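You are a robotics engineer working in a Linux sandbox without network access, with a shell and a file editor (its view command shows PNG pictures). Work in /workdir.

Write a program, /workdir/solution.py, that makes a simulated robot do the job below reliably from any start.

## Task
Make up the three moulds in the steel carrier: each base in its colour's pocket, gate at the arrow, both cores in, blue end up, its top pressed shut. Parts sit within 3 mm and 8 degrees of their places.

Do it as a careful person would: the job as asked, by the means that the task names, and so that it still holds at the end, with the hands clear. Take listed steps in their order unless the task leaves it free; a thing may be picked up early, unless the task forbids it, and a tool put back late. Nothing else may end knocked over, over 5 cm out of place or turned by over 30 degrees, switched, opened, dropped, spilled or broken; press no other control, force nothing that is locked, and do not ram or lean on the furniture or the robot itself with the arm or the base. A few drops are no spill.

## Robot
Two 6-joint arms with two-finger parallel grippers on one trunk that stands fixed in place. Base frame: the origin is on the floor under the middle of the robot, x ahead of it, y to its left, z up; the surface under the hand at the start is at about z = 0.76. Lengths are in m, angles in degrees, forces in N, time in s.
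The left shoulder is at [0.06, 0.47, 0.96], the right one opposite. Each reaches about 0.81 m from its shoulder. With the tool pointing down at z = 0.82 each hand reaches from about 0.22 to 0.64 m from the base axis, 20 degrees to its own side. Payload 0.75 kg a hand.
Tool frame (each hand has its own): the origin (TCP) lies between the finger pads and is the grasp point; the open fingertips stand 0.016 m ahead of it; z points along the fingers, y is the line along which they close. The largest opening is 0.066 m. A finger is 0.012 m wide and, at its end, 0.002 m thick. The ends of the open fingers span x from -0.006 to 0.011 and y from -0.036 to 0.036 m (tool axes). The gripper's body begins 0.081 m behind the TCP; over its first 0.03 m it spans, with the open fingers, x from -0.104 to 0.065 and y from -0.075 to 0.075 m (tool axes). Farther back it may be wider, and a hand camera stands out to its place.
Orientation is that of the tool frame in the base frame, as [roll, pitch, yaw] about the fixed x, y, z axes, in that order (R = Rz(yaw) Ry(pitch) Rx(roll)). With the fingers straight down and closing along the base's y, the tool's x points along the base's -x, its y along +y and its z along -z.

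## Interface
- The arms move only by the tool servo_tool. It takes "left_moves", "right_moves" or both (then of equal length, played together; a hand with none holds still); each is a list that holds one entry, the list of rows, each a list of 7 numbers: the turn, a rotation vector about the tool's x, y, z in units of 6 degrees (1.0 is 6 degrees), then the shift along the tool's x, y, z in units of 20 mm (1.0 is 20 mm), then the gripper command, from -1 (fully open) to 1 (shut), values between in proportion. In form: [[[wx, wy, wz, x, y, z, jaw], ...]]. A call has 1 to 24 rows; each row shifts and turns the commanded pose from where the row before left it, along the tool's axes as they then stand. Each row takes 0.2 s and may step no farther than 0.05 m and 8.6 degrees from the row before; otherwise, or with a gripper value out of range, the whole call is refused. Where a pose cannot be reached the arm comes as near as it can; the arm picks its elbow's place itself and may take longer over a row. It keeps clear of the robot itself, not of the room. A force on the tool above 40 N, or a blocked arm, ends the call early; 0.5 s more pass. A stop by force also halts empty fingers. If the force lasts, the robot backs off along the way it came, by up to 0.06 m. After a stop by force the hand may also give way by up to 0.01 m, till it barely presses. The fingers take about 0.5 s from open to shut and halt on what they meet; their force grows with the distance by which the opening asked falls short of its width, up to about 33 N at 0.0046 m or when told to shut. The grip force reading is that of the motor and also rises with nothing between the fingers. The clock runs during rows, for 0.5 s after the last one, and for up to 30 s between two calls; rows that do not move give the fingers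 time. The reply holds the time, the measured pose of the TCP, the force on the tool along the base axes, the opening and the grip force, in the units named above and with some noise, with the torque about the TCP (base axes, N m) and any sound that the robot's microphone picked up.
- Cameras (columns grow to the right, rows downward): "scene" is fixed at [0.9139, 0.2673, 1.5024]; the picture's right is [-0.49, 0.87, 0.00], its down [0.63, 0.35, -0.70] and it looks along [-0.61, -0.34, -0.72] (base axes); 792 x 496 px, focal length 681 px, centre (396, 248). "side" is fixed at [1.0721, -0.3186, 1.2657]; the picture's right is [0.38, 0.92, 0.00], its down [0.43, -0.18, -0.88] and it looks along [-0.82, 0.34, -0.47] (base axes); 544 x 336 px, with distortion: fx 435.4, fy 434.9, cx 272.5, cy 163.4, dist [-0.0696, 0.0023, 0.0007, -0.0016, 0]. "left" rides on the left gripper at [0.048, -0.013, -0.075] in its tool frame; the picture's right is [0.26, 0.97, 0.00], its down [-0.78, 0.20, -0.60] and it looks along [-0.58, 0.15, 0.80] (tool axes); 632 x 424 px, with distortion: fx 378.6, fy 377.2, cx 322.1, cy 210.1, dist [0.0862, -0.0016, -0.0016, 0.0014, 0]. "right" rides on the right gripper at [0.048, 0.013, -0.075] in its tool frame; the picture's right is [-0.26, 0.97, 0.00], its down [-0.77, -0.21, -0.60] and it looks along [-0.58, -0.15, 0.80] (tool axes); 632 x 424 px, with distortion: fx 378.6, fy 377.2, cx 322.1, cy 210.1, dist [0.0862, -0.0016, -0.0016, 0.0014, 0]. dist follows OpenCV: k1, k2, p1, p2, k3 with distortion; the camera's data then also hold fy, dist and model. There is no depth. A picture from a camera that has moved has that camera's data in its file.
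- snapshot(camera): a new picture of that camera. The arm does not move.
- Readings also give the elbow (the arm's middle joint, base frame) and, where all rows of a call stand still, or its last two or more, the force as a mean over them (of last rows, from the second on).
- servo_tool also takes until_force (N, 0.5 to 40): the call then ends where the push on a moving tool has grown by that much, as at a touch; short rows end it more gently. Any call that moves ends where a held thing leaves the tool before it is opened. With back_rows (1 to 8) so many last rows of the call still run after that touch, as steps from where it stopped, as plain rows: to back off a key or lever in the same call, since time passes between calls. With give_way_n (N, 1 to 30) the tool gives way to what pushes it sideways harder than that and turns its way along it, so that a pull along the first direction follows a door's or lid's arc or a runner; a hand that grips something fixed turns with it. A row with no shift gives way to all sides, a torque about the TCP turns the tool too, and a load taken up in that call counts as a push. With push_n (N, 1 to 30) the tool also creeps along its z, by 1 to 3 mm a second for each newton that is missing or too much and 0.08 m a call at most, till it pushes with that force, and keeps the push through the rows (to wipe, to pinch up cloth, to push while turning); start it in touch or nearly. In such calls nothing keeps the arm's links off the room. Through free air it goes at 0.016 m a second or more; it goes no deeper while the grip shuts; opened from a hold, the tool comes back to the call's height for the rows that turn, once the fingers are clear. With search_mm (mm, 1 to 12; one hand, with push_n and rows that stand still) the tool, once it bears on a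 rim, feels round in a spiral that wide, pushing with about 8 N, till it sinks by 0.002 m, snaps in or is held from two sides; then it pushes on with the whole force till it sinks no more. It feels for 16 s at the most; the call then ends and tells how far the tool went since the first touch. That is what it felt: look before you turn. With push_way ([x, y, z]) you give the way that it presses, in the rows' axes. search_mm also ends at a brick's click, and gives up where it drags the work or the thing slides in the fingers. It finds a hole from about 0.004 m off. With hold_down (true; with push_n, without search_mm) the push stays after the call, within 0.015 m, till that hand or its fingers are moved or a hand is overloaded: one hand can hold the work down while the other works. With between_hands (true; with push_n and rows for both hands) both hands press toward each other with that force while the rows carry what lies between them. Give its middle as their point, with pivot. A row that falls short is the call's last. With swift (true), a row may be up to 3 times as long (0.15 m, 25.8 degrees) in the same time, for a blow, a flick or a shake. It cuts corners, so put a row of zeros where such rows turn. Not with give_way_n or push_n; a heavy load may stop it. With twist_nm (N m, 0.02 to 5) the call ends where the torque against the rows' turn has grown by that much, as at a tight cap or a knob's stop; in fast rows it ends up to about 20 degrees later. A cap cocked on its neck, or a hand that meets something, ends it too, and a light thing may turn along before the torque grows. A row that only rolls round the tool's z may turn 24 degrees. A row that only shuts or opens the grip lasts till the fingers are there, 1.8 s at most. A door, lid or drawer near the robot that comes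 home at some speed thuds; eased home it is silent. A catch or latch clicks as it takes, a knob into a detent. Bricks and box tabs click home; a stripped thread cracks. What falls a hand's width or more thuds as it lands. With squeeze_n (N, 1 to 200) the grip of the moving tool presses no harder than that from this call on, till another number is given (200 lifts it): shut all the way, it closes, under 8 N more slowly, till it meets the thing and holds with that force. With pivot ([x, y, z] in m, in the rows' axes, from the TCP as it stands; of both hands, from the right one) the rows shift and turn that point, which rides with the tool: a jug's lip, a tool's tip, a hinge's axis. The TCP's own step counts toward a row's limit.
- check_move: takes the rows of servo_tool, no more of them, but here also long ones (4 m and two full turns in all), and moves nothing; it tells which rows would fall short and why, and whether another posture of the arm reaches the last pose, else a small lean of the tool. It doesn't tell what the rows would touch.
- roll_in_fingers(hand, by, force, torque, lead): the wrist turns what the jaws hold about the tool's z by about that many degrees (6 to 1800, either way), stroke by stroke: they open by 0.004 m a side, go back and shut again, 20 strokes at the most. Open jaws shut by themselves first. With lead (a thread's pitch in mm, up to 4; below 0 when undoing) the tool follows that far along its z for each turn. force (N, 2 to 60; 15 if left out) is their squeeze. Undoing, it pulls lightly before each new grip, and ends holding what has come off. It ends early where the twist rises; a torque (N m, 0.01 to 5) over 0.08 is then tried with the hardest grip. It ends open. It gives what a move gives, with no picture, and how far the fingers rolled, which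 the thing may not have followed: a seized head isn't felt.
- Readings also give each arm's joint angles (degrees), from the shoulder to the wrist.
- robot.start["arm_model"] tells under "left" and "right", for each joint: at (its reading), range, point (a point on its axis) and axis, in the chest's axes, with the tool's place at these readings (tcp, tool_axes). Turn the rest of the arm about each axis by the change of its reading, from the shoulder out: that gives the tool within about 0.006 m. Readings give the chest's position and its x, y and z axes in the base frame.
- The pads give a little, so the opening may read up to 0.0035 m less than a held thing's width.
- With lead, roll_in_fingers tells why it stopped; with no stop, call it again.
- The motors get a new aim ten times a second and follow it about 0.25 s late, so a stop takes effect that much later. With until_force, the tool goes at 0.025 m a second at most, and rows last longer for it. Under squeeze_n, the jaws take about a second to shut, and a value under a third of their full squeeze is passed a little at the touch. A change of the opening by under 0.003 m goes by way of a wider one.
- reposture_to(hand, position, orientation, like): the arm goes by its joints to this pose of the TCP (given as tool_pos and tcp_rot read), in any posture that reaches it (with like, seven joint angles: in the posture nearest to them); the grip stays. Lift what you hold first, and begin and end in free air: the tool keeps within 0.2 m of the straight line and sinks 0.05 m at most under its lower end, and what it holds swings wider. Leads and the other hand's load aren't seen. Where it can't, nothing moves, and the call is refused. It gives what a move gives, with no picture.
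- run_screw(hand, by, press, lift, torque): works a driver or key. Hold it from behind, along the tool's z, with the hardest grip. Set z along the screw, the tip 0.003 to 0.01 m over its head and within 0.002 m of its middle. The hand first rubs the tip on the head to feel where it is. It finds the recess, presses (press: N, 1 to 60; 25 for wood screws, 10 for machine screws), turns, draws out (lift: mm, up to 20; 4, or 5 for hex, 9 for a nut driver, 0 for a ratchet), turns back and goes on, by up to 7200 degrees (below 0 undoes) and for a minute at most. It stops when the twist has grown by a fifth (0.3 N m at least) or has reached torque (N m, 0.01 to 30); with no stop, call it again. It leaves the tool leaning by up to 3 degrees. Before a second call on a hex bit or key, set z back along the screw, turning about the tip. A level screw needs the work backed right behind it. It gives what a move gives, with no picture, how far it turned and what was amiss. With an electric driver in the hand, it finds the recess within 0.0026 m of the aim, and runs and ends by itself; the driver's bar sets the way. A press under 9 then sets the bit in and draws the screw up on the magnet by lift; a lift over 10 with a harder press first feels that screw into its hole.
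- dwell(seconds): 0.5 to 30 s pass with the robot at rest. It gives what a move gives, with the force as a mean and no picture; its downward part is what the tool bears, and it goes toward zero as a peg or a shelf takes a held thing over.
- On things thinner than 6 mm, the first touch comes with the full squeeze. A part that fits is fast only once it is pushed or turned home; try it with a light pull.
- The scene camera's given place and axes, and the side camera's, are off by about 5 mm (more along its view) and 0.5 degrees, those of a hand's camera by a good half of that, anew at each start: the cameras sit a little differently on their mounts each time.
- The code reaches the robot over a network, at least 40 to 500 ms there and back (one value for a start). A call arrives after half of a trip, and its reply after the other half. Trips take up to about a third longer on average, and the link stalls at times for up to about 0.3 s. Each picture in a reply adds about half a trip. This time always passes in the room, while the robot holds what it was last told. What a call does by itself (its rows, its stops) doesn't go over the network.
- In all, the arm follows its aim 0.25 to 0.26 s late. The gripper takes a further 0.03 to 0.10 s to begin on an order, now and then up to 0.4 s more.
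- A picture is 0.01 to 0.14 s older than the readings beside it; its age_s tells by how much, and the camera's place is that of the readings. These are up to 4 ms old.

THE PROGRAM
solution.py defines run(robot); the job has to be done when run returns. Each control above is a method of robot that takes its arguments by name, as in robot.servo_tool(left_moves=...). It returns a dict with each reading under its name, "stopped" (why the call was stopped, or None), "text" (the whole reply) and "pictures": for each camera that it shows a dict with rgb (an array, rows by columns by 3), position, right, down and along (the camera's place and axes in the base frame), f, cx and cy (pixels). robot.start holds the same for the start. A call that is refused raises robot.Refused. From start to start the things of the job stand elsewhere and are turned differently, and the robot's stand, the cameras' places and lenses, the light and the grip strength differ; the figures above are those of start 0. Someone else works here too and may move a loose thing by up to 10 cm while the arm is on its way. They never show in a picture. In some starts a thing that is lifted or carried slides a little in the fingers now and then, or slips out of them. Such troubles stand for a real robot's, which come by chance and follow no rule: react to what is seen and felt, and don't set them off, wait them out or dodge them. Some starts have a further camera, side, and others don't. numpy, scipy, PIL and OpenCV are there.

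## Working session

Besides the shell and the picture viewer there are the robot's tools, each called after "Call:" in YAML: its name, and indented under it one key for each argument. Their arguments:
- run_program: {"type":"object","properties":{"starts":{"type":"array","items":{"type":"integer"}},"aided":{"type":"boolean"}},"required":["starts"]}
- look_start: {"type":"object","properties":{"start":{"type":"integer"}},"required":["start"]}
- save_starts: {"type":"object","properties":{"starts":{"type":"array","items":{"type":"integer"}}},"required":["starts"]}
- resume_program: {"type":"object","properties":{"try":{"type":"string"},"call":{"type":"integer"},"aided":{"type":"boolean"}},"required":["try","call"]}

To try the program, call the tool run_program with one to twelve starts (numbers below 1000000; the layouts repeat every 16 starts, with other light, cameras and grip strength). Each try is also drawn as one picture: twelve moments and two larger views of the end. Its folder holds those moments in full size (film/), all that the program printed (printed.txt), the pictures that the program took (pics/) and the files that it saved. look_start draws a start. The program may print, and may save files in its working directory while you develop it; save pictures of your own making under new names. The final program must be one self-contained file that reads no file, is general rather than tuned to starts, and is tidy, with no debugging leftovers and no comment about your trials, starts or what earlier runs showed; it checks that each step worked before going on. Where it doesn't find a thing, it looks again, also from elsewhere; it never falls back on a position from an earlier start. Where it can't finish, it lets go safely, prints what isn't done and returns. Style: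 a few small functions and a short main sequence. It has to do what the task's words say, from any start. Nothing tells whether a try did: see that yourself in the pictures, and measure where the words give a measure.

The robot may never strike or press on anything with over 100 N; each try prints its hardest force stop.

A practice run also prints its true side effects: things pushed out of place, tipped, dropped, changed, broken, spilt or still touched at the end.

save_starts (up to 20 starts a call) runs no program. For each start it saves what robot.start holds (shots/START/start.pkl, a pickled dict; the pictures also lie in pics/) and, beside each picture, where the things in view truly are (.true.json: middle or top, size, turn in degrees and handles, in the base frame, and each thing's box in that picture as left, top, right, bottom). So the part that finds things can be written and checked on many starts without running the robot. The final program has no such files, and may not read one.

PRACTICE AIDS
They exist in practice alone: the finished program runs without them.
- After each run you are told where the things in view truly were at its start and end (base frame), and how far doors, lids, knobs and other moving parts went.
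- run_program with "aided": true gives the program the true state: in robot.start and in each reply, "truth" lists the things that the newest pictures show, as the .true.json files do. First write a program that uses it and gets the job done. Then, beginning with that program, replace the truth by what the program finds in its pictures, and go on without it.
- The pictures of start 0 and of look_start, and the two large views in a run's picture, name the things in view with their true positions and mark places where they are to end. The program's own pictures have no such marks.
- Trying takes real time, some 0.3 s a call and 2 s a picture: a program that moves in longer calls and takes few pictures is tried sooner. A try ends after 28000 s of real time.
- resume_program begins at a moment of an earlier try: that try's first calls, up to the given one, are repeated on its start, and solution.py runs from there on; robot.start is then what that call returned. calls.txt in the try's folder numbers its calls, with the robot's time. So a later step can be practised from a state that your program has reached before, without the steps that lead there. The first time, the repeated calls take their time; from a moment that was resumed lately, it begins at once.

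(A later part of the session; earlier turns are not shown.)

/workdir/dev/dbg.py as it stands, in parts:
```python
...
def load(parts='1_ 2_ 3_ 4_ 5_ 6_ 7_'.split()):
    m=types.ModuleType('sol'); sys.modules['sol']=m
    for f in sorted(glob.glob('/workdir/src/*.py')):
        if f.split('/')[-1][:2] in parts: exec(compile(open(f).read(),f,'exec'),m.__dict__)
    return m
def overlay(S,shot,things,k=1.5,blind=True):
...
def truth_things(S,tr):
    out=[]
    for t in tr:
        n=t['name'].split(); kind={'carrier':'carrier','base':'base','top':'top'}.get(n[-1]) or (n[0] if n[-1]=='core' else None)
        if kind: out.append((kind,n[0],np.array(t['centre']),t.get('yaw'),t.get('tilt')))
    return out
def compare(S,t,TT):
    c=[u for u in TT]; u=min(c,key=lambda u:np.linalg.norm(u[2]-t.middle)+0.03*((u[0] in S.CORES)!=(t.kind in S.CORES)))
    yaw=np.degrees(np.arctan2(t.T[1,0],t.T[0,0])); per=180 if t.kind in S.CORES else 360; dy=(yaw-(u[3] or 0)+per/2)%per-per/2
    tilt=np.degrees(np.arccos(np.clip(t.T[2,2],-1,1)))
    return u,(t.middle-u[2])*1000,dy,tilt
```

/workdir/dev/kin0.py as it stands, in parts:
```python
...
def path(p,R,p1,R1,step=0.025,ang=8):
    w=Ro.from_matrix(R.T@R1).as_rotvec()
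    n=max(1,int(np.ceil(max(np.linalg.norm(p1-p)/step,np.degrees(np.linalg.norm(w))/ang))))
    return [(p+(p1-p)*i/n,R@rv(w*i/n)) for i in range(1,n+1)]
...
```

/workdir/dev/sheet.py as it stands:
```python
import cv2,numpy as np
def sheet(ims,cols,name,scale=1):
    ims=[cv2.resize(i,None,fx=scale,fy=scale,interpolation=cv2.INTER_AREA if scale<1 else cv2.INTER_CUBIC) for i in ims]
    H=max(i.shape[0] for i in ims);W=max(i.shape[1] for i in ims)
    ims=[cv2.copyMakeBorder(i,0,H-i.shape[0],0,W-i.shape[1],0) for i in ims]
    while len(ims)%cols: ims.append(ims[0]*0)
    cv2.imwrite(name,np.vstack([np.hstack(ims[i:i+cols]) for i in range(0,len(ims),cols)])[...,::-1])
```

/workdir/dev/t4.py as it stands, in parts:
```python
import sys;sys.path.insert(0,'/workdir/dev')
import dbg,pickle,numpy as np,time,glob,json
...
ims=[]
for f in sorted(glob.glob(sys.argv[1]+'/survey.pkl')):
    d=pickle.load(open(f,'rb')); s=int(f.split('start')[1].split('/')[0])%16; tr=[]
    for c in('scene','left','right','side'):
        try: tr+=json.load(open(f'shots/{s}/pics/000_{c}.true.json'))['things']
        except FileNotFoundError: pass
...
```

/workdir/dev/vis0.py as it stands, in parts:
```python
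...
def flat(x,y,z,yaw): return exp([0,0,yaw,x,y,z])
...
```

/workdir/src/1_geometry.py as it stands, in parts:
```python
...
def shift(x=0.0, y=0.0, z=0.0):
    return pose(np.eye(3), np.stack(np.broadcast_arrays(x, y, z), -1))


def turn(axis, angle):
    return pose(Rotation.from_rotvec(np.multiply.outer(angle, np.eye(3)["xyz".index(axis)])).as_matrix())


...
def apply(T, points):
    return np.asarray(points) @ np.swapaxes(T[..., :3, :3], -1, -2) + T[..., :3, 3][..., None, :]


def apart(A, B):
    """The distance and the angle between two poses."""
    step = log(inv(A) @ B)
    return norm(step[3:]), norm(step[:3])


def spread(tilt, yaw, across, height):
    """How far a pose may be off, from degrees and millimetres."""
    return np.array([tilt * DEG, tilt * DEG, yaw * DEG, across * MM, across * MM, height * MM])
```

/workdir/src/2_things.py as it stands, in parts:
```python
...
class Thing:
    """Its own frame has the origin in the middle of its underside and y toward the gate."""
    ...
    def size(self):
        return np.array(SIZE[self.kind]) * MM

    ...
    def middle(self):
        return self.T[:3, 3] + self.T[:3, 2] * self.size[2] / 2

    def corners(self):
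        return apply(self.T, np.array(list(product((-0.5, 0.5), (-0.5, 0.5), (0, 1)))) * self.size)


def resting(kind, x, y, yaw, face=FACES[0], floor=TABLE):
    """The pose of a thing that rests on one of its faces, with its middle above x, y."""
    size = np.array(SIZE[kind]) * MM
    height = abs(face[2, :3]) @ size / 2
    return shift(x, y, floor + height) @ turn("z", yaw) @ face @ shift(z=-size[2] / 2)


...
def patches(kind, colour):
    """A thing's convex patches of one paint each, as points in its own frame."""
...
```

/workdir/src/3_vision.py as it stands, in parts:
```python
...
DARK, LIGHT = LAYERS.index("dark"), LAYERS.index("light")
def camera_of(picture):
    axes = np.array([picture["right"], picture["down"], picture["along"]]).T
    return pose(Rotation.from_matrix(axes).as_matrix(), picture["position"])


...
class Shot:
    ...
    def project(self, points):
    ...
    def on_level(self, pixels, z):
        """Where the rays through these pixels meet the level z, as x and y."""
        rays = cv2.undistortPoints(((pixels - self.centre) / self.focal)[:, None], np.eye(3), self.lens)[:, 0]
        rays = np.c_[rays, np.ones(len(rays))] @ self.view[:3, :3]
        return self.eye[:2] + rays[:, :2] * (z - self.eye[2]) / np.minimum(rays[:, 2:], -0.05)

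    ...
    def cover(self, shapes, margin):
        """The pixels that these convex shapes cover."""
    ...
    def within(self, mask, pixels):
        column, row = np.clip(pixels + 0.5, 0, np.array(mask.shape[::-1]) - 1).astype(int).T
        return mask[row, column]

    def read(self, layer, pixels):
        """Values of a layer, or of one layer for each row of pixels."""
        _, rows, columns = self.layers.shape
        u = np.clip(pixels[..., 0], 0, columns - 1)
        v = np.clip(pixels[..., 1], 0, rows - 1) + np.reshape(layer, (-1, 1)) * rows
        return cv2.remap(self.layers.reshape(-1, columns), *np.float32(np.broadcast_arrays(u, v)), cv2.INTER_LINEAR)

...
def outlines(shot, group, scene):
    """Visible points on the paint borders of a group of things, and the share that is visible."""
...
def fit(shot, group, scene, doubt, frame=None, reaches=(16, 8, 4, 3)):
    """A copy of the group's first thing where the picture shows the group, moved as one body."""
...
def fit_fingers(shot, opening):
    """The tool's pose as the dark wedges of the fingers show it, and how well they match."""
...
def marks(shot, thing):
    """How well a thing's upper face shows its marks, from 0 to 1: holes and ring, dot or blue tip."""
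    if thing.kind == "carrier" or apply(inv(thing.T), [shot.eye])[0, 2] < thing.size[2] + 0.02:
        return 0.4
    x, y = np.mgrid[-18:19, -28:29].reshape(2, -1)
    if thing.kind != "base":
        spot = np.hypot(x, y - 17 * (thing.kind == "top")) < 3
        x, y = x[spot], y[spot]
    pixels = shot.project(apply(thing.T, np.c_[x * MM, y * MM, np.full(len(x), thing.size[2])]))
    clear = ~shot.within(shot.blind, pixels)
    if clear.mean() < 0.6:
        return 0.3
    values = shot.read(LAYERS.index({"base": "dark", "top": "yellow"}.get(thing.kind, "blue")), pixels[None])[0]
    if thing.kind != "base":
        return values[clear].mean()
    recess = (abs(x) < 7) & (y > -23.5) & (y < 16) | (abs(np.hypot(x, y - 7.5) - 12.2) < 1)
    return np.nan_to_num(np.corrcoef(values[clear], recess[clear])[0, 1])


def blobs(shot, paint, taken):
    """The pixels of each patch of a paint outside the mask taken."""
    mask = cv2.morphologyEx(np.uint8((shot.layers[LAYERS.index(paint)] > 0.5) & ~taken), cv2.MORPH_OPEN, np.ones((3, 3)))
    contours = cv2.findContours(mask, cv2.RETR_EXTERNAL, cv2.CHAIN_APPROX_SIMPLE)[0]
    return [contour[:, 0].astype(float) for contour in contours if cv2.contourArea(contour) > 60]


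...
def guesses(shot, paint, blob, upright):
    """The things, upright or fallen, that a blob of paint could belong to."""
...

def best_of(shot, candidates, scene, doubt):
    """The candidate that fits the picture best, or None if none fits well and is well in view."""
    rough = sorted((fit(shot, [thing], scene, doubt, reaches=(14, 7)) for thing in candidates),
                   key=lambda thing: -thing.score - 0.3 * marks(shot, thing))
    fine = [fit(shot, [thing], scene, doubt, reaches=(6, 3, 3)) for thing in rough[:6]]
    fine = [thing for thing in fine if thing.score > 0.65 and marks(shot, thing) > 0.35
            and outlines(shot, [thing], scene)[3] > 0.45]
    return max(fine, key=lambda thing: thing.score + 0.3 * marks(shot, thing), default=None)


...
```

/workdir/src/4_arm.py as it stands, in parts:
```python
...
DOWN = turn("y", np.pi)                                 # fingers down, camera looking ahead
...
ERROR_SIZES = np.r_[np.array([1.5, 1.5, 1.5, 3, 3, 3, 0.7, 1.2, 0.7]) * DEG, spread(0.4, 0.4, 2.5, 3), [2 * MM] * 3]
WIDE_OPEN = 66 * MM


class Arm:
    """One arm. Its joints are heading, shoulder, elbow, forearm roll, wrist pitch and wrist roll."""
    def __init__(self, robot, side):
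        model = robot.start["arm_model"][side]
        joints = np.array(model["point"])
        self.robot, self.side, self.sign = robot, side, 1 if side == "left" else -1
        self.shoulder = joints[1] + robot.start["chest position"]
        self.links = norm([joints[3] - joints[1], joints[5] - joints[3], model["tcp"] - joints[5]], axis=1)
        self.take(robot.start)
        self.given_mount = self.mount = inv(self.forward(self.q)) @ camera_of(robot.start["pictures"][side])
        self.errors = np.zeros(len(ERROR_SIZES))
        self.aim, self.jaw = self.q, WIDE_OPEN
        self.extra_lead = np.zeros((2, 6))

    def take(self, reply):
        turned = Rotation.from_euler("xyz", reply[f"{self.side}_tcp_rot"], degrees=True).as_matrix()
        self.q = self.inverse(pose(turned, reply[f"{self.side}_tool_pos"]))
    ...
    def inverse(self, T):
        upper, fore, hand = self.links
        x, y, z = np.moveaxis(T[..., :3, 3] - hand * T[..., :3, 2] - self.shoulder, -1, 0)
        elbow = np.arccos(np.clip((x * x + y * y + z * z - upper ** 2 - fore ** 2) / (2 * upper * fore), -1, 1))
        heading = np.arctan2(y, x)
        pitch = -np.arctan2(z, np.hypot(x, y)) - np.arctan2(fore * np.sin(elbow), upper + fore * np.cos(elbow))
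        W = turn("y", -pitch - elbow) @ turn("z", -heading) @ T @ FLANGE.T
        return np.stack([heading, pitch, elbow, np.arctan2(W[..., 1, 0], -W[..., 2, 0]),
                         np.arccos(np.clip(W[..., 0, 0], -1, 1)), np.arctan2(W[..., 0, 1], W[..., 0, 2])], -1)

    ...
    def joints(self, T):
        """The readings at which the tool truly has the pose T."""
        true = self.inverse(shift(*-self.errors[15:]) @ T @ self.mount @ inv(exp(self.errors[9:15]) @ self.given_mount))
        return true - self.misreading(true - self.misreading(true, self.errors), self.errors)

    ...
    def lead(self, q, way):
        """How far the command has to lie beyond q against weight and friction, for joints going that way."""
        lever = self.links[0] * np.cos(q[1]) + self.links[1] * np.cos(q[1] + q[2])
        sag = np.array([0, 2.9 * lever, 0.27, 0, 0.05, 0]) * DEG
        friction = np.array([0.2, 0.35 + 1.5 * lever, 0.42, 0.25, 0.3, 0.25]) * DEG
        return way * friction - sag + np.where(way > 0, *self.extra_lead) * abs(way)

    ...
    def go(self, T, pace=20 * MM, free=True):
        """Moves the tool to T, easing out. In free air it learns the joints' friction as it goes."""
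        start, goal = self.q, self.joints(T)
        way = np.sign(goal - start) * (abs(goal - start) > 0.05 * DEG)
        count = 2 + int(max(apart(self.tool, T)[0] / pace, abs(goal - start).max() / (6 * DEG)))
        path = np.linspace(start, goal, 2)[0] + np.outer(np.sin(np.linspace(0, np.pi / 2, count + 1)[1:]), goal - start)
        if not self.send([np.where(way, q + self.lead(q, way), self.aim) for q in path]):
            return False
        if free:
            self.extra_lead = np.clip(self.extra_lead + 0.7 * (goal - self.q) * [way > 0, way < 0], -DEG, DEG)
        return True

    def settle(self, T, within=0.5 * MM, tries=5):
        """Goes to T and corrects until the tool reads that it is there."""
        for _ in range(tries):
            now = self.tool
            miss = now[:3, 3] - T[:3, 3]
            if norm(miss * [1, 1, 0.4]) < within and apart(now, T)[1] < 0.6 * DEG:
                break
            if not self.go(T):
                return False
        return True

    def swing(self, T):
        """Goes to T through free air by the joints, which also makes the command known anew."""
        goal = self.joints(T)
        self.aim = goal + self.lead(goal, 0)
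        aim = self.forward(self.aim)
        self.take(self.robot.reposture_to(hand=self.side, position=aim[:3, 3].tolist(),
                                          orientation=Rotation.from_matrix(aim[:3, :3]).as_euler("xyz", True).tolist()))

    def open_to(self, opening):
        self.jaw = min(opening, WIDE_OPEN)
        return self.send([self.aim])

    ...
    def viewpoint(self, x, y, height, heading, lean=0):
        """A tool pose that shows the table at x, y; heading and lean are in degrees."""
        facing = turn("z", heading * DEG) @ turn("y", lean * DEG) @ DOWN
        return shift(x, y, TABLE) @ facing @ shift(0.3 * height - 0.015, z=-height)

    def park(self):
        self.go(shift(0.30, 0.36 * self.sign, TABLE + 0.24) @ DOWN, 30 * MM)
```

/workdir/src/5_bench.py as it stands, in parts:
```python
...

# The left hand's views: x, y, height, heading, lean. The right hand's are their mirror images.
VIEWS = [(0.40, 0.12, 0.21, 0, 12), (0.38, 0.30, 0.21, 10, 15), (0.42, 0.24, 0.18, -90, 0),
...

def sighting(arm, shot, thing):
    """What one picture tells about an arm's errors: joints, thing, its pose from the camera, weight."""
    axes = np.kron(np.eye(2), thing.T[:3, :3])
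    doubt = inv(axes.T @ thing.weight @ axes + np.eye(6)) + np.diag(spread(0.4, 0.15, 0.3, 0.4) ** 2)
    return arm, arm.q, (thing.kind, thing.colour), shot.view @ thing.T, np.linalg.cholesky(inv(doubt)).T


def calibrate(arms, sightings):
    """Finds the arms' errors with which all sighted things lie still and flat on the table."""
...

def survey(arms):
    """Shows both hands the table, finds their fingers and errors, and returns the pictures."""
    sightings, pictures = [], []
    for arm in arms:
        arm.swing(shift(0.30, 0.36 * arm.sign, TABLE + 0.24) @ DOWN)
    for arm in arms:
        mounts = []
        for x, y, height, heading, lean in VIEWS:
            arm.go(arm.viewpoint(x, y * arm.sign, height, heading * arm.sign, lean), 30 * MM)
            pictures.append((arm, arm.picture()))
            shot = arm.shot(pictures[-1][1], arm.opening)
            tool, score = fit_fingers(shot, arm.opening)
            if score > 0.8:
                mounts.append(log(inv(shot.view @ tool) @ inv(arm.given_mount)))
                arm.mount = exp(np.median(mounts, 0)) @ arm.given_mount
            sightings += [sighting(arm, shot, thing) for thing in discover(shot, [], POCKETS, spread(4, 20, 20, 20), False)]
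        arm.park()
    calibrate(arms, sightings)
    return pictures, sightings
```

View /workdir/v/z.png

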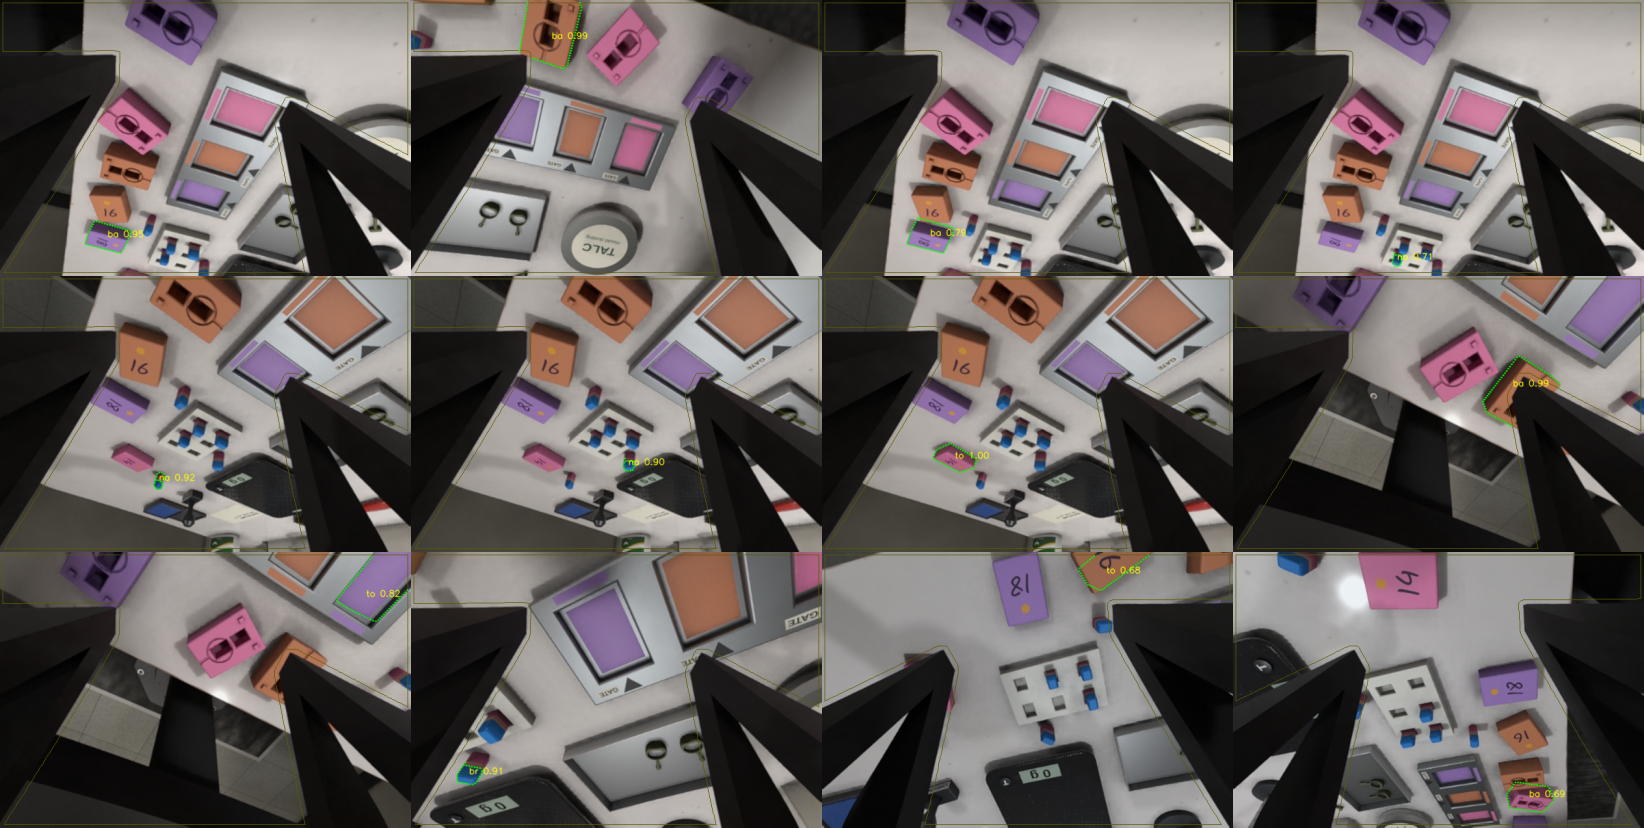

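```bash
cd /workdir/src && python3 - <<'E'
p='3_vision.py'; s=open(p).read()
a=s.index('def best_of'); 
s=s[:a]+'''def near(shot, point):
    """Whether a point is close enough to the camera, and seen steeply enough, to trust the picture."""
    ray = shot.eye - point
    return norm(ray) < min(0.38, 1.6 * ray[2])


def best_of(shot, candidates, scene, doubt):
    """The candidate that fits the picture best, or None if none fits well and is well in view."""
    rough = sorted((fit(shot, [thing], scene, doubt, reaches=(14, 7)) for thing in candidates),
                   key=lambda thing: -thing.score - 0.3 * marks(shot, thing))
    rated = []
    for thing in (fit(shot, [thing], scene, doubt, reaches=(6, 3, 3)) for thing in rough[:8]):
        marked, visible = marks(shot, thing), outlines(shot, [thing], scene)[3]
        least = 0.45 if thing.T[2, 2] > 0.9 else 0.7
        if thing.score > 0.7 and marked >= 0.5 and visible > least:
            rated.append((thing.score + 0.3 * marked + 0.3 * visible, thing))
    return max(rated, key=lambda entry: entry[0], default=(0, None))[1]


def silhouettes(shot, things, margin):
    return shot.cover([apply(thing.T, points) for thing in things for points, _ in patches(thing.kind, thing.colour)]
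                      + [thing.corners() for thing in things if thing.kind in CORES], margin)


def discover(shot, known, paints, doubt, fallen=True):
    """The things on the table that the picture shows besides the known ones."""
    found, rim = [], cv2.dilate(np.uint8(shot.blind), np.ones((5, 5))) > 0
    for upright, paint in product((True, False)[:1 + fallen], paints):
        for blob in blobs(shot, paint, silhouettes(shot, known + found, 3) | shot.blind):
            x, y = shot.on_level(blob, TABLE).mean(0)
            whole = not shot.within(rim, blob).any() or (upright and paint != "blue")
            if whole and near(shot, [x, y, TABLE]) and shot.within(silhouettes(shot, found, 3), blob).mean() < 0.5:
                thing = best_of(shot, guesses(shot, paint, blob, upright), known + found, doubt)
                found += [thing] if thing else []
    return found


'''
s=s.replace("""thing.size[2] + 0.02:
        return 0.4""","""thing.size[2] + 0.02:
        return 0.5""").replace("""    if clear.mean() < 0.6:
        return 0.3""","""    if clear.mean() < 0.6:
        return 0.0""")
open(p,'w').write(s)
p='4_arm.py'; s=open(p).read()
s=s.replace("(2 * upper * fore), -1, 1))","(2 * upper * fore), -1, 0.985))")
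s=s.replace("friction = np.array([0.2, 0.35 + 1.5 * lever, 0.42, 0.25, 0.3, 0.25]) * DEG","friction = np.array([0.17, 0.3 + 1.5 * lever, 0.3, 0.15, 0.28, 0.15]) * DEG")
s=s.replace("0.7 * (goal - self.q) * [way > 0, way < 0], -DEG, DEG)","0.4 * (goal - self.q) * [way > 0, way < 0], -DEG, DEG)")
s=s.replace("np.linspace(start, goal, 2)[0] + np.outer","start + np.outer")
s=s.replace("def settle(self, T, within=0.5 * MM, tries=5)","def settle(self, T, within=0.7 * MM, tries=5)")
s=s.replace("norm(miss * [1, 1, 0.4]) < within and apart(now, T)[1] < 0.6 * DEG","norm(miss * [1, 1, 0.3]) < within and apart(now, T)[1] < 0.8 * DEG")
s=s.replace("""        self.extra_lead = np.zeros((2, 6))
""","""        self.extra_lead = np.zeros((2, 6))
        self.held, self.in_hand = None, None
        self.rest = shift(0.28, 0.33 * self.sign, TABLE + 0.22) @ DOWN
""")
a=s.index("    def park(self):")
s=s[:a]+'''    def rise(self, z):
        """Lifts the tool straight up to the height z."""
        tool = self.tool
        return tool[2, 3] > z - 8 * MM or self.go(shift(z=z - tool[2, 3]) @ tool)

    def park(self):
        if apart(self.tool, self.rest)[0] > 0.05:
            self.rise(TABLE + 0.1)
            self.go(self.rest, 30 * MM)


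'''
open(p,'w').write(s)

p='5_bench.py'; s=open(p).read()
a=s.index("# The left hand's views"); b=s.index("def sighting")
s=s[:a]+'''# The left hand's views of the table (x, y, height, heading, lean); the right hand's mirror them.
WIDE_VIEWS = [(0.31, 0.28, 0.22, -20, 12), (0.33, 0.09, 0.23, 0, 15), (0.45, 0.11, 0.21, -10, 5),
              (0.44, 0.25, 0.21, -80, 10), (0.36, 0.14, 0.21, -170, 10)]
# Views of single things for calibration: height, heading, lean.
CLOSE_VIEWS = [(0.12, -120, 0), (0.11, -50, 0), (0.13, -5, -20), (0.14, 70, -10), (0.12, 20, 15)]
CELL, GRID_START, GRID_SHAPE = 2 * MM, np.array([0.05, -0.6]), (375, 600)
GRID = np.moveaxis(np.indices(GRID_SHAPE), 0, -1) * CELL + GRID_START
KNOWN, SNUG, LOOSE = spread(0.4, 3, 3, 1.5), spread(0.3, 0.7, 0.7, 0.4), spread(5, 6, 3, 3)


'''+s[b:]
a=s.index("def survey")
s=s[:a]+'''def survey(arms):
    """Shows both hands the table, finds their fingers and errors, and returns the pictures."""
    sightings, pictures = [], []

    def view(arm, T):
        arm.go(T, 30 * MM)
        pictures.append((arm, arm.picture()))
        shot = arm.shot(pictures[-1][1], arm.opening)
        fingers = fit_fingers(shot, arm.opening)
        if fingers[1] > arm.mount_score:
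            arm.mount, arm.mount_score = inv(shot.view @ fingers[0]), fingers[1]
        things = discover(shot, [], POCKETS, spread(4, 20, 20, 20), fallen=False)
        sightings.extend(sighting(arm, shot, thing) for thing in things)
        return {(thing.kind, thing.colour): thing.middle for thing in things}

    for arm in arms:
        arm.swing(arm.rest)
    for arm in arms:
        places = {}
        for x, y, height, heading, lean in WIDE_VIEWS:
            places |= view(arm, arm.viewpoint(x, y * arm.sign, height, heading * arm.sign, lean))
        for index, (height, heading, lean) in enumerate(CLOSE_VIEWS):
            views = [arm.viewpoint(x, y, height, heading * arm.sign, lean) for x, y, _ in places.values()]
            views = sorted((T for T in views if arm.room(T) > 0), key=lambda T: norm(T[:3, 3] - arm.shoulder))
            if views:
                view(arm, views[-1 if index < 4 else len(views) // 2])
        arm.park()
    if sightings:
        calibrate(arms, sightings)
    return pictures


def cells(points):
    """The row and column in the table's grid below each point."""
    index = np.clip(np.rint((points[..., :2] - GRID_START) / CELL), 0, np.array(GRID_SHAPE) - 1).astype(int)
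    return index[..., 0], index[..., 1]


def seat_of(kind, holder, colour):
    """Where a thing belongs in the carrier or in a base."""
    return holder.T @ (shift(POCKETS[colour], -4 * MM, 6 * MM) if kind == "base" else SEAT_ON_BASE[kind])


def twins(kind, T):
    """The poses in which a thing looks the same."""
    return [T, T @ turn("z", np.pi)] if kind in CORES else [T]


class Bench:
    """The things on the table as last seen, and where the table is bare."""

    def __init__(self, arms):
        self.arms, self.things = arms, []
        self.bare = np.zeros(GRID_SHAPE, bool)

    def find(self, kind, colour=None, holder=None):
        return [thing for thing in self.things
                if thing.kind == kind and colour in (None, thing.colour) and holder in (None, thing.holder)]

    def others(self, *things):
        return [thing for thing in self.things if thing not in things]

    def missing(self):
        """The paints of the things that are not on the map."""
        paints = [colour for colour in POCKETS if not (self.find("carrier") and self.find("base", colour) and self.find("top", colour))]
        return paints + ["blue"] * any(len(self.find(kind)) < 3 for kind in CORES)

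    def look(self, arm):
        shot = arm.shot(arm.picture(), arm.opening)
        if arm.held:
            self.follow_held(arm, shot)
        self.update(shot, arm.held)
        return shot

    def follow_held(self, arm, shot):
        """Measures how the held thing sits in the fingers."""
        thing, pads = arm.held, shot.tool @ PAD
        thing.T = shot.tool @ arm.in_hand
        seen = fit(shot, [thing], [], np.array([1.5 * DEG] * 3 + [1.5 * MM] * 3), pads, (12, 6, 3, 3))
        if seen.score < 0.8:
            slid = [fit(shot, [replace(thing, T=pads @ turn("y", pitch * DEG) @ inv(pads) @ shift(z=-drop * MM) @ thing.T)], [],
                        np.array([2 * DEG, 8 * DEG, 2 * DEG, 4 * MM, 1.5 * MM, 4 * MM]), pads, (24, 12, 6, 3, 3))
                    for pitch, drop in product((-15, 0, 15), (0, 5))]
            seen = max([seen, *slid], key=lambda option: option.score - 0.1 * (option is not seen))
        thing.T, thing.score, arm.in_hand = seen.T, seen.score, inv(shot.tool) @ seen.T

    def update(self, shot, held=None):
        """Corrects the map by a picture: follows the known things, drops those gone, adds new ones."""
        for carrier in self.find("carrier"):
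            self.follow(shot, [carrier] + [thing for thing in self.things if thing.holder], KNOWN)
        for thing in self.others(held, *self.find("carrier")):
            if thing.holder is None or thing.kind == "base":
                self.follow(shot, [thing, *(rider for rider in self.things if rider.holder is thing)], SNUG if thing.holder else KNOWN)
        for new in discover(shot, self.things, self.missing(), spread(0.5, 20, 10, 1.5)):
            same = self.find(new.kind, new.colour) if new.kind not in CORES else []
            if not any(old.holder or old is held or old.kind == "carrier" for old in same):
                self.things = self.others(*same) + [new]
        self.mark_bare(shot)

    def follow(self, shot, group, doubt):
        """Moves a group of things to where the picture shows it, or forgets it if it is plainly gone."""
        lead, scene = group[0], self.others(*group)
        points, _, _, visible = outlines(shot, group, scene)
        if len(points) < 25 or visible < (0.1 if lead.kind == "carrier" else 0.3) or not near(shot, points.mean(0)):
            return
        seen = fit(shot, group, scene, doubt, reaches=(16, 8, 4, 3) if lead.holder is None else (5, 3))
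        lead.score = seen.score
        if seen.score > 0.55:
            move = seen.T @ inv(lead.T)
            for thing in group:
                thing.T = move @ thing.T
        elif visible > 0.6 and seen.score < 0.35 and len(group) == 1 and lead.holder is None:
            self.things.remove(lead)

    def identify(self, shot, thing):
        """Decides anew from a close picture what a loose thing is and how it lies; None if it is gone."""
        scene = self.others(thing)
        seen = [new for new in discover(shot, scene, [thing.colour], spread(0.5, 20, 10, 1.5))
                if norm(new.middle - thing.middle) < 15 * MM]
        if seen:
            seen[0].T = min(twins(seen[0].kind, seen[0].T), key=lambda T: apart(T, thing.T)[1])
            self.things = scene + seen[:1]
            return seen[0]
        return thing if thing in self.things and thing.score > 0.55 else None

    def mark_bare(self, shot):
        """Notes where the picture shows plain, bright table and where it shows something else."""
        light = cv2.GaussianBlur(shot.layers[LIGHT], (0, 0), 1.2)
        contrast = cv2.morphologyEx(light, cv2.MORPH_GRADIENT, np.ones((5, 5))) / (light + 0.1)
        plain = (contrast < 0.12) & (light > 0.35) & (np.hypot(*shot.layers[DARK + 1:LIGHT]) < 0.12 * light)
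        points = np.c_[GRID.reshape(-1, 2), np.full(self.bare.size, TABLE)]
        close = np.flatnonzero(norm(points - shot.eye, axis=1) < min(0.38, 1.6 * (shot.eye[2] - TABLE)))
        pixels = shot.project(points[close])
        covered = shot.blind | shot.cover([thing.corners() for thing in self.things], 8)
        shown = ~shot.within(covered, pixels) & (apply(shot.view, points[close])[:, 2] > 0.02)
        self.bare.flat[close[shown]] = shot.within(plain, pixels[shown])

    def heights(self, without, margin):
        """A map of how high the things stand above the table, each widened by the margin."""
        heights = np.zeros(GRID_SHAPE, np.float32)
        for thing in sorted(self.others(without), key=lambda thing: thing.corners()[:, 2].max()):
            outline = cv2.convexHull(np.int32(cells(thing.corners())[::-1]).T.copy())
            cv2.fillConvexPoly(heights, outline, float(thing.corners()[:, 2].max() - TABLE))
        return cv2.dilate(heights, cv2.getStructuringElement(cv2.MORPH_ELLIPSE, (2 * round(margin / CELL) + 1,) * 2))

    def travel_height(self):
        """The height at which the fingers, or what they hold, clear all that stands on the table."""
        held = [arm.held for arm in self.arms]
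        return max(thing.corners()[:, 2].max() for thing in self.others(*held)) + 22 * MM


'''
open(p,'w').write(s)
p='4_arm.py'; s=open(p).read()
s=s.replace("        self.errors = np.zeros(len(ERROR_SIZES))\n","        self.errors, self.mount_score = np.zeros(len(ERROR_SIZES)), 0.6\n")
s=s.replace("WIDE_OPEN = 66 * MM\n","WIDE_OPEN = 66 * MM\nPAD = shift(3 * MM, 0, 13 * MM)                         # where the fingertips grip, in the tool frame\n")
open(p,'w').write(s)
E
cat > 6_plan.py <<'E'
# ---------------------------------------------------------------- planning

GRIP_HEIGHT = {"base": 15 * MM, "top": 10 * MM, "broad": 25.5 * MM, "narrow": 25.5 * MM}
PLAY = 10 * MM                                          # how much wider than a thing the fingers open
BODY = np.array([[x, y, z] for x0, x1, half, z in ((-104, -35, 28, -81), (-35, 35, 75, -81), (35, 65, 36, -70))
                 for x in np.linspace(x0, x1, 4) for y in np.linspace(-half, half, 7)]) * MM


@dataclass
class Move:
    """One pick and place. It ends in the thing's seat in the holder or, with none, on a bare spot."""
    cost: float
    thing: Thing
    arm: Arm
    grip: np.ndarray
    width: float
    goal: np.ndarray
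    holder: Thing


@cache
def grips(kind):
    """The ways to grip a thing: tool poses in its frame, widths between the fingers and costs."""
    across = {0: turn("z", 90 * DEG), 1: np.eye(4), 2: turn("x", 90 * DEG)}
    found = [(shift(z=GRIP_HEIGHT[kind]) @ across[axis] @ DOWN @ turn("y", pitch * DEG) @ turn("z", flip * DEG)
              @ shift(z=-shallow * MM) @ inv(PAD), SIZE[kind][axis] * MM, 0.1 * shallow + 0.05 * axis)
             for axis, pitch, flip, shallow in product((0, 1) if kind in CORES else (0, 2), range(-180, 180, 5), (0, 180), (0, 2.5))]
    return [np.array(column) for column in zip(*found)]


@cache
def finger_points(opening):
    """Points on the outside of both fingers, in the tool frame."""
    levels = [(16.5 - up, np.interp(up, (0, 56), (-2, -22)), np.interp(up, (0, 56), (8, 19)), 1.7 + 0.44 * up)
              for up in (0, 5, 11, 18, 28, 40, 56)]
    return np.array([[x, side * (opening / 2 / MM + y), z] for z, x0, x1, thick in levels
                     for x in np.linspace(x0, x1, 3) for y in (0, thick) for side in (-1, 1)]) * MM


def levelled(thing):
    """A thing's pose without the small tilt that is only an error of sight."""
    axis = np.argmax(abs(thing.T[2, :3]))
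    up = thing.T[:3, axis] * np.sign(thing.T[2, axis])
    if up[2] < np.cos(5 * DEG):
        return thing.T
    return shift(*thing.middle) @ exp([*np.cross(up, [0, 0, 1]), 0, 0, 0]) @ shift(*-thing.middle) @ thing.T


def grip_costs(bench, kind, T, maps):
    """What each arm's each grip costs on a thing at the pose T; infinite where it cannot be done."""
    poses, widths, extra = grips(kind)
    tools, costs = T @ poses, np.full((len(bench.arms), len(poses)), np.inf)
    tilt = np.arccos(np.clip(-tools[:, 2, 2], -1, 1))
    usable = (tilt < 52 * DEG) & (abs(tools[:, 2, 1]) < 0.3)
    for width in np.unique(widths[usable]):
        which = np.flatnonzero(usable & (widths == width))
        fingers = apply(tools[which], finger_points(width + PLAY))
        body = apply(tools[which], BODY)
        hit, tight, risky = [[(points[..., 2] < TABLE + heights[cells(points)] + gap).any(1) for points, gap in
                              ((fingers, 0.5 * MM), (body, 8 * MM))] for heights in maps]
        cost = extra[which] + 0.5 * (tilt[which] / (30 * DEG)) ** 2 + 0.4 * np.any(tight, 0) + 0.3 * risky[0] + 1.0 * risky[1]
        for index, arm in enumerate(bench.arms):
            room = np.minimum(arm.room(tools[which]), arm.room(shift(z=0.06) @ tools[which]))
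            costs[index, which] = np.where(np.any(hit, 0) | (room < 0), np.inf, cost + 0.4 * np.exp(-room / (6 * DEG)))
    return costs.ravel()


def bare_spots(bench, thing, heights):
    """Places with room to put a thing down, the best for handing it from arm to arm first."""
    room = cv2.distanceTransform(np.uint8(bench.bare & (heights == 0)), cv2.DIST_L2, 5) * CELL
    spare = room - max(norm(thing.size[:2]) / 2, 22 * MM)
    stretch = np.max([norm(GRID - arm.shoulder[:2], axis=2) for arm in bench.arms], 0)
    worth = np.where(spare > 0, 2 * np.minimum(spare, 12 * MM) - np.maximum(stretch, 0.56), -np.inf)
    spots = []
    while len(spots) < 12 and worth.max() > -0.8:
        best = np.unravel_index(worth.argmax(), GRID_SHAPE)
        spots.append((*GRID[best], 0.3 * np.exp(-spare[best] / (6 * MM))))
        worth[norm(GRID - GRID[best], axis=2) < (12 + 4 * len(spots)) * MM] = -np.inf
    return spots


def plan(bench, thing, holders):
    """The first move of the cheapest way to seat a thing in one of the holders, or None."""
    heights = bench.heights(thing, 2 * MM)
    maps = heights, bench.heights(thing, 6 * MM), np.where(bench.bare, 0, 25 * MM)
    places = [(T, holder, 0.0) for holder in holders for T in twins(thing.kind, seat_of(thing.kind, holder, thing.colour))]
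    seats, start = len(places), grip_costs(bench, thing.kind, levelled(thing), maps)
    costs = [1.5 * grip_costs(bench, thing.kind, T, maps) for T, _, _ in places]
    if np.min(start + costs) > 1:
        faces = FACES[:1] if thing.T[2, 2] > 0.9 else FACES[:5]
        places += [(resting(thing.kind, x, y, yaw * DEG, face), None, crowded) for (x, y, crowded), yaw, face
                   in product(bare_spots(bench, thing, heights), range(0, 360, 30), faces)]
        costs += [crowded + grip_costs(bench, thing.kind, T, maps) for T, _, crowded in places[seats:]]
    costs = np.array(costs)
    remaining = np.r_[np.zeros(seats), np.full(len(places) - seats, np.inf)]
    for _ in range(3):
        remaining[seats:] = 1 + (costs[seats:] + (costs + remaining[:, None]).min(0)).min(1)
    totals = 1 + start + costs + remaining[:, None]
    place, choice = np.unravel_index(totals.argmin(), totals.shape)
    arm, grip = divmod(choice, len(grips(thing.kind)[0]))
    if np.isfinite(totals.min()):
        return Move(totals.min(), thing, bench.arms[arm], *(column[grip] for column in grips(thing.kind)[:2]), *places[place][:2])


E
cat > 7_job.py <<'E'
# ---------------------------------------------------------------- the job

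ENTRY = {"base": 8 * MM, "top": 13 * MM, "broad": 19 * MM, "narrow": 19 * MM}    # depth of each seat


def travel(bench, arm, T):
    """Brings the tool above the pose T, passing over everything with what it holds."""
    for other in bench.arms:
        if other is not arm:
            other.park()
    hanging = finger_points(WIDE_OPEN) if arm.held is None else replace(arm.held, T=arm.in_hand).corners()
    z = bench.travel_height() - min((hanging @ tool[2, :3]).min() for tool in (arm.tool, T))
    return arm.rise(z) and arm.go(shift(z=max(z - T[2, 3], 0)) @ T, 30 * MM)


def pick(bench, move):
    """Looks closely at the thing and, if it is as planned, grips it. Tells whether it is held."""
    arm, planned = move.arm, levelled(move.thing)
    arm.jaw = WIDE_OPEN
    travel(bench, arm, shift(z=55 * MM) @ planned @ move.grip @ shift(move.thing.size[1] / 2))
    thing = bench.identify(bench.look(arm), move.thing)
    if thing is None or thing.kind != move.thing.kind or np.any(np.greater(apart(thing.T, planned), (10 * MM, 12 * DEG))):
        return False
    arm.jaw = min(move.width + PLAY, WIDE_OPEN)
    depth = thing.corners()[:, 2].max() - (levelled(thing) @ move.grip @ PAD)[2, 3] + 6 * MM
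    arm.go(shift(z=depth + 10 * MM) @ levelled(thing) @ move.grip)
    bench.look(arm)
    if thing not in bench.things or thing.score < 0.55:
        return False
    target = levelled(thing) @ move.grip
    arm.settle(shift(z=depth + 4 * MM) @ target, 1.2 * MM)
    arm.go(target, 8 * MM)
    arm.settle(target, 1.0 * MM, 2)
    if arm.tool[2, 3] > target[2, 3] + 4 * MM:
        return False
    arm.open_to(0)
    if not -5 * MM < arm.opening - move.width < 2 * MM:
        arm.open_to(move.width + PLAY)
        return False
    arm.held, arm.in_hand, thing.seen_from = thing, inv(arm.tool) @ levelled(thing), Thing.seen_from
    return True


def holding(arm, width):
    return arm.opening > width - 6 * MM


def release(bench, arm, width):
    thing, arm.held = arm.held, None
    thing.T = arm.tool @ arm.in_hand
    arm.open_to(width + PLAY)
    arm.go(shift(z=30 * MM) @ arm.tool, 10 * MM)
    arm.jaw = WIDE_OPEN
    arm.go(shift(z=25 * MM) @ arm.tool @ shift(thing.size[1] / 2))


def place(bench, move):
    """Carries the held thing to its goal and lets it go there."""
    arm, thing = move.arm, move.arm.held
    entry = ENTRY[thing.kind] if move.holder else 0
    relative = inv(move.holder.T) @ move.goal if move.holder else move.goal

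    def target(above):
        return shift(z=above) @ (move.holder.T @ relative if move.holder else relative) @ inv(arm.in_hand)

    arm.go(shift(z=30 * MM) @ arm.tool, 10 * MM)
    bench.look(arm)
    travel(bench, arm, target(entry + 20 * MM))
    if holding(arm, move.width):
        bench.look(arm)
        for attempt in range(4):
            arm.go(target(entry + 7 * MM))
            if move.holder:
                bench.look(arm)
            arm.settle(target(entry + 3 * MM), 0.7 * MM if move.holder else 2 * MM)
            if not move.holder:
                break
            arm.go(target(entry - 4 * MM), 5 * MM, free=False)
            arm.go(target(entry - 6 * MM), 5 * MM, free=False)
            if arm.tool[2, 3] < target(entry - 2.5 * MM)[2, 3]:
                break
        aside = shift(*(arm.tool - target(0))[:2, 3])
        arm.go(aside @ target(-2 * MM), 5 * MM, free=False)
        arm.go(aside @ target(-3 * MM), 5 * MM, free=False)
    release(bench, arm, move.width)
    shot = bench.look(arm)
    if move.holder:
        scene = bench.others(thing)
        seated = fit(shot, [replace(thing, T=move.holder.T @ relative)], scene, SNUG, reaches=(5, 3, 3))
        loose = fit(shot, [thing], scene, LOOSE)
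        thing.T, thing.holder = (seated.T, move.holder) if seated.score > 0.6 else (loose.T, None)
        bench.things = scene + [thing]


def open_seats(bench):
    """The loose things that are next in turn, each with the holders that it may go in."""
    carrier, bases = bench.find("carrier"), [base for base in bench.find("base") if base.holder]
    stages = [[(base, carrier) for base in bench.find("base")],
              [(core, [base for base in bases if not bench.find(kind, holder=base)]) for kind in CORES for core in bench.find(kind)],
              [(top, [base for base in bases if base.colour == top.colour and all(bench.find(kind, holder=base) for kind in CORES)])
               for top in bench.find("top")]]
    return [[(thing, holders) for thing, holders in stage if holders and thing.holder is None] for stage in stages]


def next_move(bench):
    for stage in open_seats(bench):
        moves = [move for thing, holders in stage if (move := plan(bench, thing, holders))]
        if moves:
            return min(moves, key=lambda move: move.cost)


def run(robot):
    arms = [Arm(robot, "left"), Arm(robot, "right")]
    bench = Bench(arms)
    for arm, picture in survey(arms):
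        bench.update(arm.shot(picture, WIDE_OPEN))
    for _ in range(ROUNDS):
        move = next_move(bench)
        if move is None:
            break
        if pick(bench, move):
            place(bench, move)
    for arm in arms:
        arm.park()


ROUNDS = 60
E
cat > /workdir/dev/hook.py <<'E'
"""development wrapper: logs what the program does"""
import sys;sys.path.insert(0,'/workdir/dev')
import dbg,pickle,numpy as np,time,cv2,os,traceback
np.set_printoptions(precision=1,suppress=True,linewidth=220,sign=' ')
def install(S,robot):
    f=open('log.txt','w',buffering=1); os.makedirs('o',exist_ok=True); st=dict(n=0,clock=0,truth=None,calls=0)
    def P(*a): print('%4d'%st['clock'],*a,file=f)
    def d(t): 
        return '%s/%s %s y%.0f t%.0f s%.2f%s'%(t.kind,t.colour[:2],(t.middle-[0,0,S.TABLE])*1000,np.degrees(np.arctan2(t.T[1,0],t.T[0,0])),np.degrees(np.arccos(np.clip(t.T[2,2],-1,1))),t.score,' in '+t.holder.colour if t.holder else ' sunk'*(t.seen_from>S.TABLE))
    def rel(A,B): return S.log(S.inv(A)@B)*([57.3]*3+[1000]*3)
    def wrap(o,name,after=None,before=None):
        g=getattr(o,name)
        def h(*a,**k):
            b=before(*a,**k) if before else None
            r=g(*a,**k)
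            if after: after(r,b,*a,**k)
            return r
        setattr(o,name,h)
    def take(r,b,a,reply):
        st['clock']=reply['clock']
        if reply.get('stopped'): P('   STOP',reply['stopped'])
        for l in reply.get('text','').split('\n'):
            if any(w in l.lower() for w in('sound','click','thud','short','slid','slip')): P('   TEXT',l[:200])
    wrap(S.Arm,'take',take)
    def go(r,b,a,T,*x,**k):
        t=a.tool; P('    go',a.side[0],'z%.1f'%((T[2,3]-S.TABLE)*1000),'err',(t-T)[:3,3]*1000,'%.1f'%np.degrees(S.apart(t,T)[1]),'F',np.array(a.reply[a.side+'_wrist_force']),'w%.1f'%(a.opening*1000),'' if k.get('free',True) else 'contact')
    wrap(S.Arm,'go',go)
    wrap(S.Arm,'open_to',lambda r,b,a,w:P('    jaw %.1f -> %.1f F%.0f'%(w*1000,a.opening*1000,a.reply[a.side+'_finger_force'])))
    def upd0(B,shot,held=None): return {t:t.T.copy() for t in B.things}
    def upd(r,old,B,shot,held=None):
        st['n']+=1; cv2.imwrite('o/%03d.jpg'%st['n'],dbg.overlay(S,shot,B.things,1.25)[...,::-1])
        P('  look',st['n'],' '.join('%s%s %.2f%s'%(t.kind[:2],t.colour[:2],t.score,(t.T-old[t])[:3,3]*1000) for t in B.things if t in old and not np.allclose(t.T,old[t]) and (t.kind=='carrier' or np.linalg.norm(shot.tool[:2,3]-t.middle[:2])<0.05)))
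        for t in B.things:
            if t not in old: P('    NEW',d(t))
        for t in old:
            if t not in B.things: P('    LOST',d(t))
        st['B']=B
    wrap(S.Bench,'update',upd,upd0)
    wrap(S.Bench,'follow_held',lambda r,b,B,a,shot:P('    held %.2f'%a.held.score,(a.in_hand-b)[:3,3]*1000,rel(b,a.in_hand)[:3]),lambda B,a,shot:a.in_hand.copy())
    wrap(S.Bench,'identify',lambda r,b,B,shot,t:P('    identify',d(r) if r else None,'same' if r is t else ''))
    def cal(r,b,arms,si):
        n=len(si); r=r[:6*n].reshape(n,6); P('calib',[sum(s[0] is a for s in si) for a in arms],'med',np.median(abs(r),0),'out',int((abs(r).max(1)>5).sum()))
        for a in arms: P('  ',a.side,'%.2f'%a.mount_score,a.errors*np.r_[[57.3]*12,[1000]*6])
    wrap(S,'calibrate',cal)
    wrap(S,'survey',lambda r,b,arms:pickle.dump(dict(start=robot.start,pics=[(a.side,p) for a,p in r]),open('survey.pkl','wb')))
    def nm(m,b,B):
        try: pickle.dump(dict(things=[{**t.__dict__,'holder':B.things.index(t.holder) if t.holder else None} for t in B.things],bare=B.bare,arms=[(a.errors,a.mount) for a in B.arms]),open('o/state%03d.pkl'%st['n'],'wb'))
        except Exception as e: P('nostate',e)
        if m is None: P('NO MOVE'); return
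        t=m.thing.T@m.grip; g=m.goal@m.grip
        P('MOVE',m.arm.side,d(m.thing),'->',m.holder.colour if m.holder else 'spot',m.goal[:2,3]*1000,'cost %.2f'%m.cost,'tilt %.0f %.0f'%tuple(np.degrees(np.arccos(np.clip([-t[2,2],-g[2,2]],-1,1)))),'w%.0f'%(m.width*1000),'q',np.degrees(m.arm.joints(g)).round(),'cpu %.1f'%(time.process_time()-b))
    wrap(S,'next_move',nm,lambda B:time.process_time())
    wrap(S,'pick',lambda r,b,B,m:P('  picked' if r else '  NOT PICKED'))
    def pl(r,t,B,m):
        P('  PLACED' if t.holder is m.holder and t in B.things else '  NOT PLACED',d(t),rel(S.seat_of(t.kind,m.holder,t.colour),t.T) if m.holder else rel(m.goal,t.T))
    wrap(S,'place',pl,lambda B,m:m.arm.held)
    S.P=P; S.d=d; S.rel=rel; S.wrap=wrap; S.st=st
    return st
def run(robot,setup=None):
    S=dbg.load(); st=install(S,robot)
    if setup: setup(S)
    try: S.run(robot)
    except Exception: S.P(traceback.format_exc()); print(traceback.format_exc()[-600:])
    for t in st['B'].things: S.P('END',S.d(t))
    print('seated',sum(t.holder is not None for t in st['B'].things),'cpu %.0f'%time.process_time())
E
cat > /workdir/dev/t5.py <<'E'
import sys;sys.path.insert(0,'/workdir/dev')
import dbg,pickle,numpy as np,time,glob,json,cv2
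from sheet import sheet
S=dbg.load(); np.set_printoptions(precision=1,suppress=True,linewidth=200)
ims=[]
for f in sorted(glob.glob(sys.argv[1]+'/survey.pkl')):
    d=pickle.load(open(f,'rb')); s=int(f.split('start')[1].split('/')[0])%16; tr=[]
    for c in('scene','left','right','side'):
        try: tr+=json.load(open(f'shots/{s}/pics/000_{c}.true.json'))['things']
        except FileNotFoundError: pass
    TT=dbg.truth_things(S,tr)
    class R: start=d['start']
    A={h:S.Arm(R,h) for h in('left','right')}; si=[]
    for h,p in d['pics']:
        a=A[h]; a.q=a.inverse(S.camera_of(p)@S.inv(a.given_mount)); shot=a.shot(p,0.066); tool,sc=S.fit_fingers(shot,0.066)
        if sc>a.mount_score: a.mount,a.mount_score=S.inv(shot.view@tool),sc
        si+=[S.sighting(a,shot,t) for t in S.discover(shot,[],S.POCKETS,S.spread(4,20,20,20),False)]
    S.calibrate(list(A.values()),si); t0=time.time(); B=S.Bench(list(A.values()))
    for h,p in d['pics']: B.update(A[h].shot(p,0.066))
    print(s,len(si),len(B.things),B.missing(),'cpu %.1f'%(time.time()-t0),end=' ')
    for t in B.things:
        u,dd,dy,tilt=dbg.compare(S,t,TT)
        if u[0]!=t.kind or np.linalg.norm(dd)>12 or (abs(dy)>8 and not u[4]) or abs(dd[2])>2.5 or abs(tilt-(u[4] or 0))>10: print('|',t.kind,u[0],u[4],'%.2f'%t.score,dd,round(dy),round(tilt),end=' ')
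    t0=time.time(); m=S.next_move(B); print('plan %.1f'%(time.time()-t0),m and (m.thing.kind,m.arm.side,round(m.cost,2)))
    im=np.dstack([B.bare*200,B.bare*200,B.heights(None,0.002)*7000]).astype(np.uint8)
    for x,y,_ in S.bare_spots(B,B.find('broad')[0],B.heights(None,.002)): r,c=S.cells(np.array([x,y])); cv2.circle(im,(int(c),int(r)),2,(255,0,0),-1)
    ims.append(im[::-1,::-1][40:320,50:550])
sheet(ims,2 if len(ims)<5 else 3,'v/z.png',1.2 if len(ims)<5 else 1)
E
cd /workdir; python3 dev/t5.py 'runs/006*'
```

```text
0 30 13 [] cpu 3.7 | narrow narrow 0 0.69 [ 3.2  7.7 -4. ] 1 1 plan 0.3 ('base', 'left', np.float64(1.78))
11 17 13 [] cpu 5.1 plan 0.0 ('base', 'left', np.float64(1.76))
3 15 12 ['purple'] cpu 4.7 plan 0.0 ('base', 'left', np.float64(1.76))
9 22 13 [] cpu 4.8 plan 0.0 ('base', 'left', np.float64(1.76))
```

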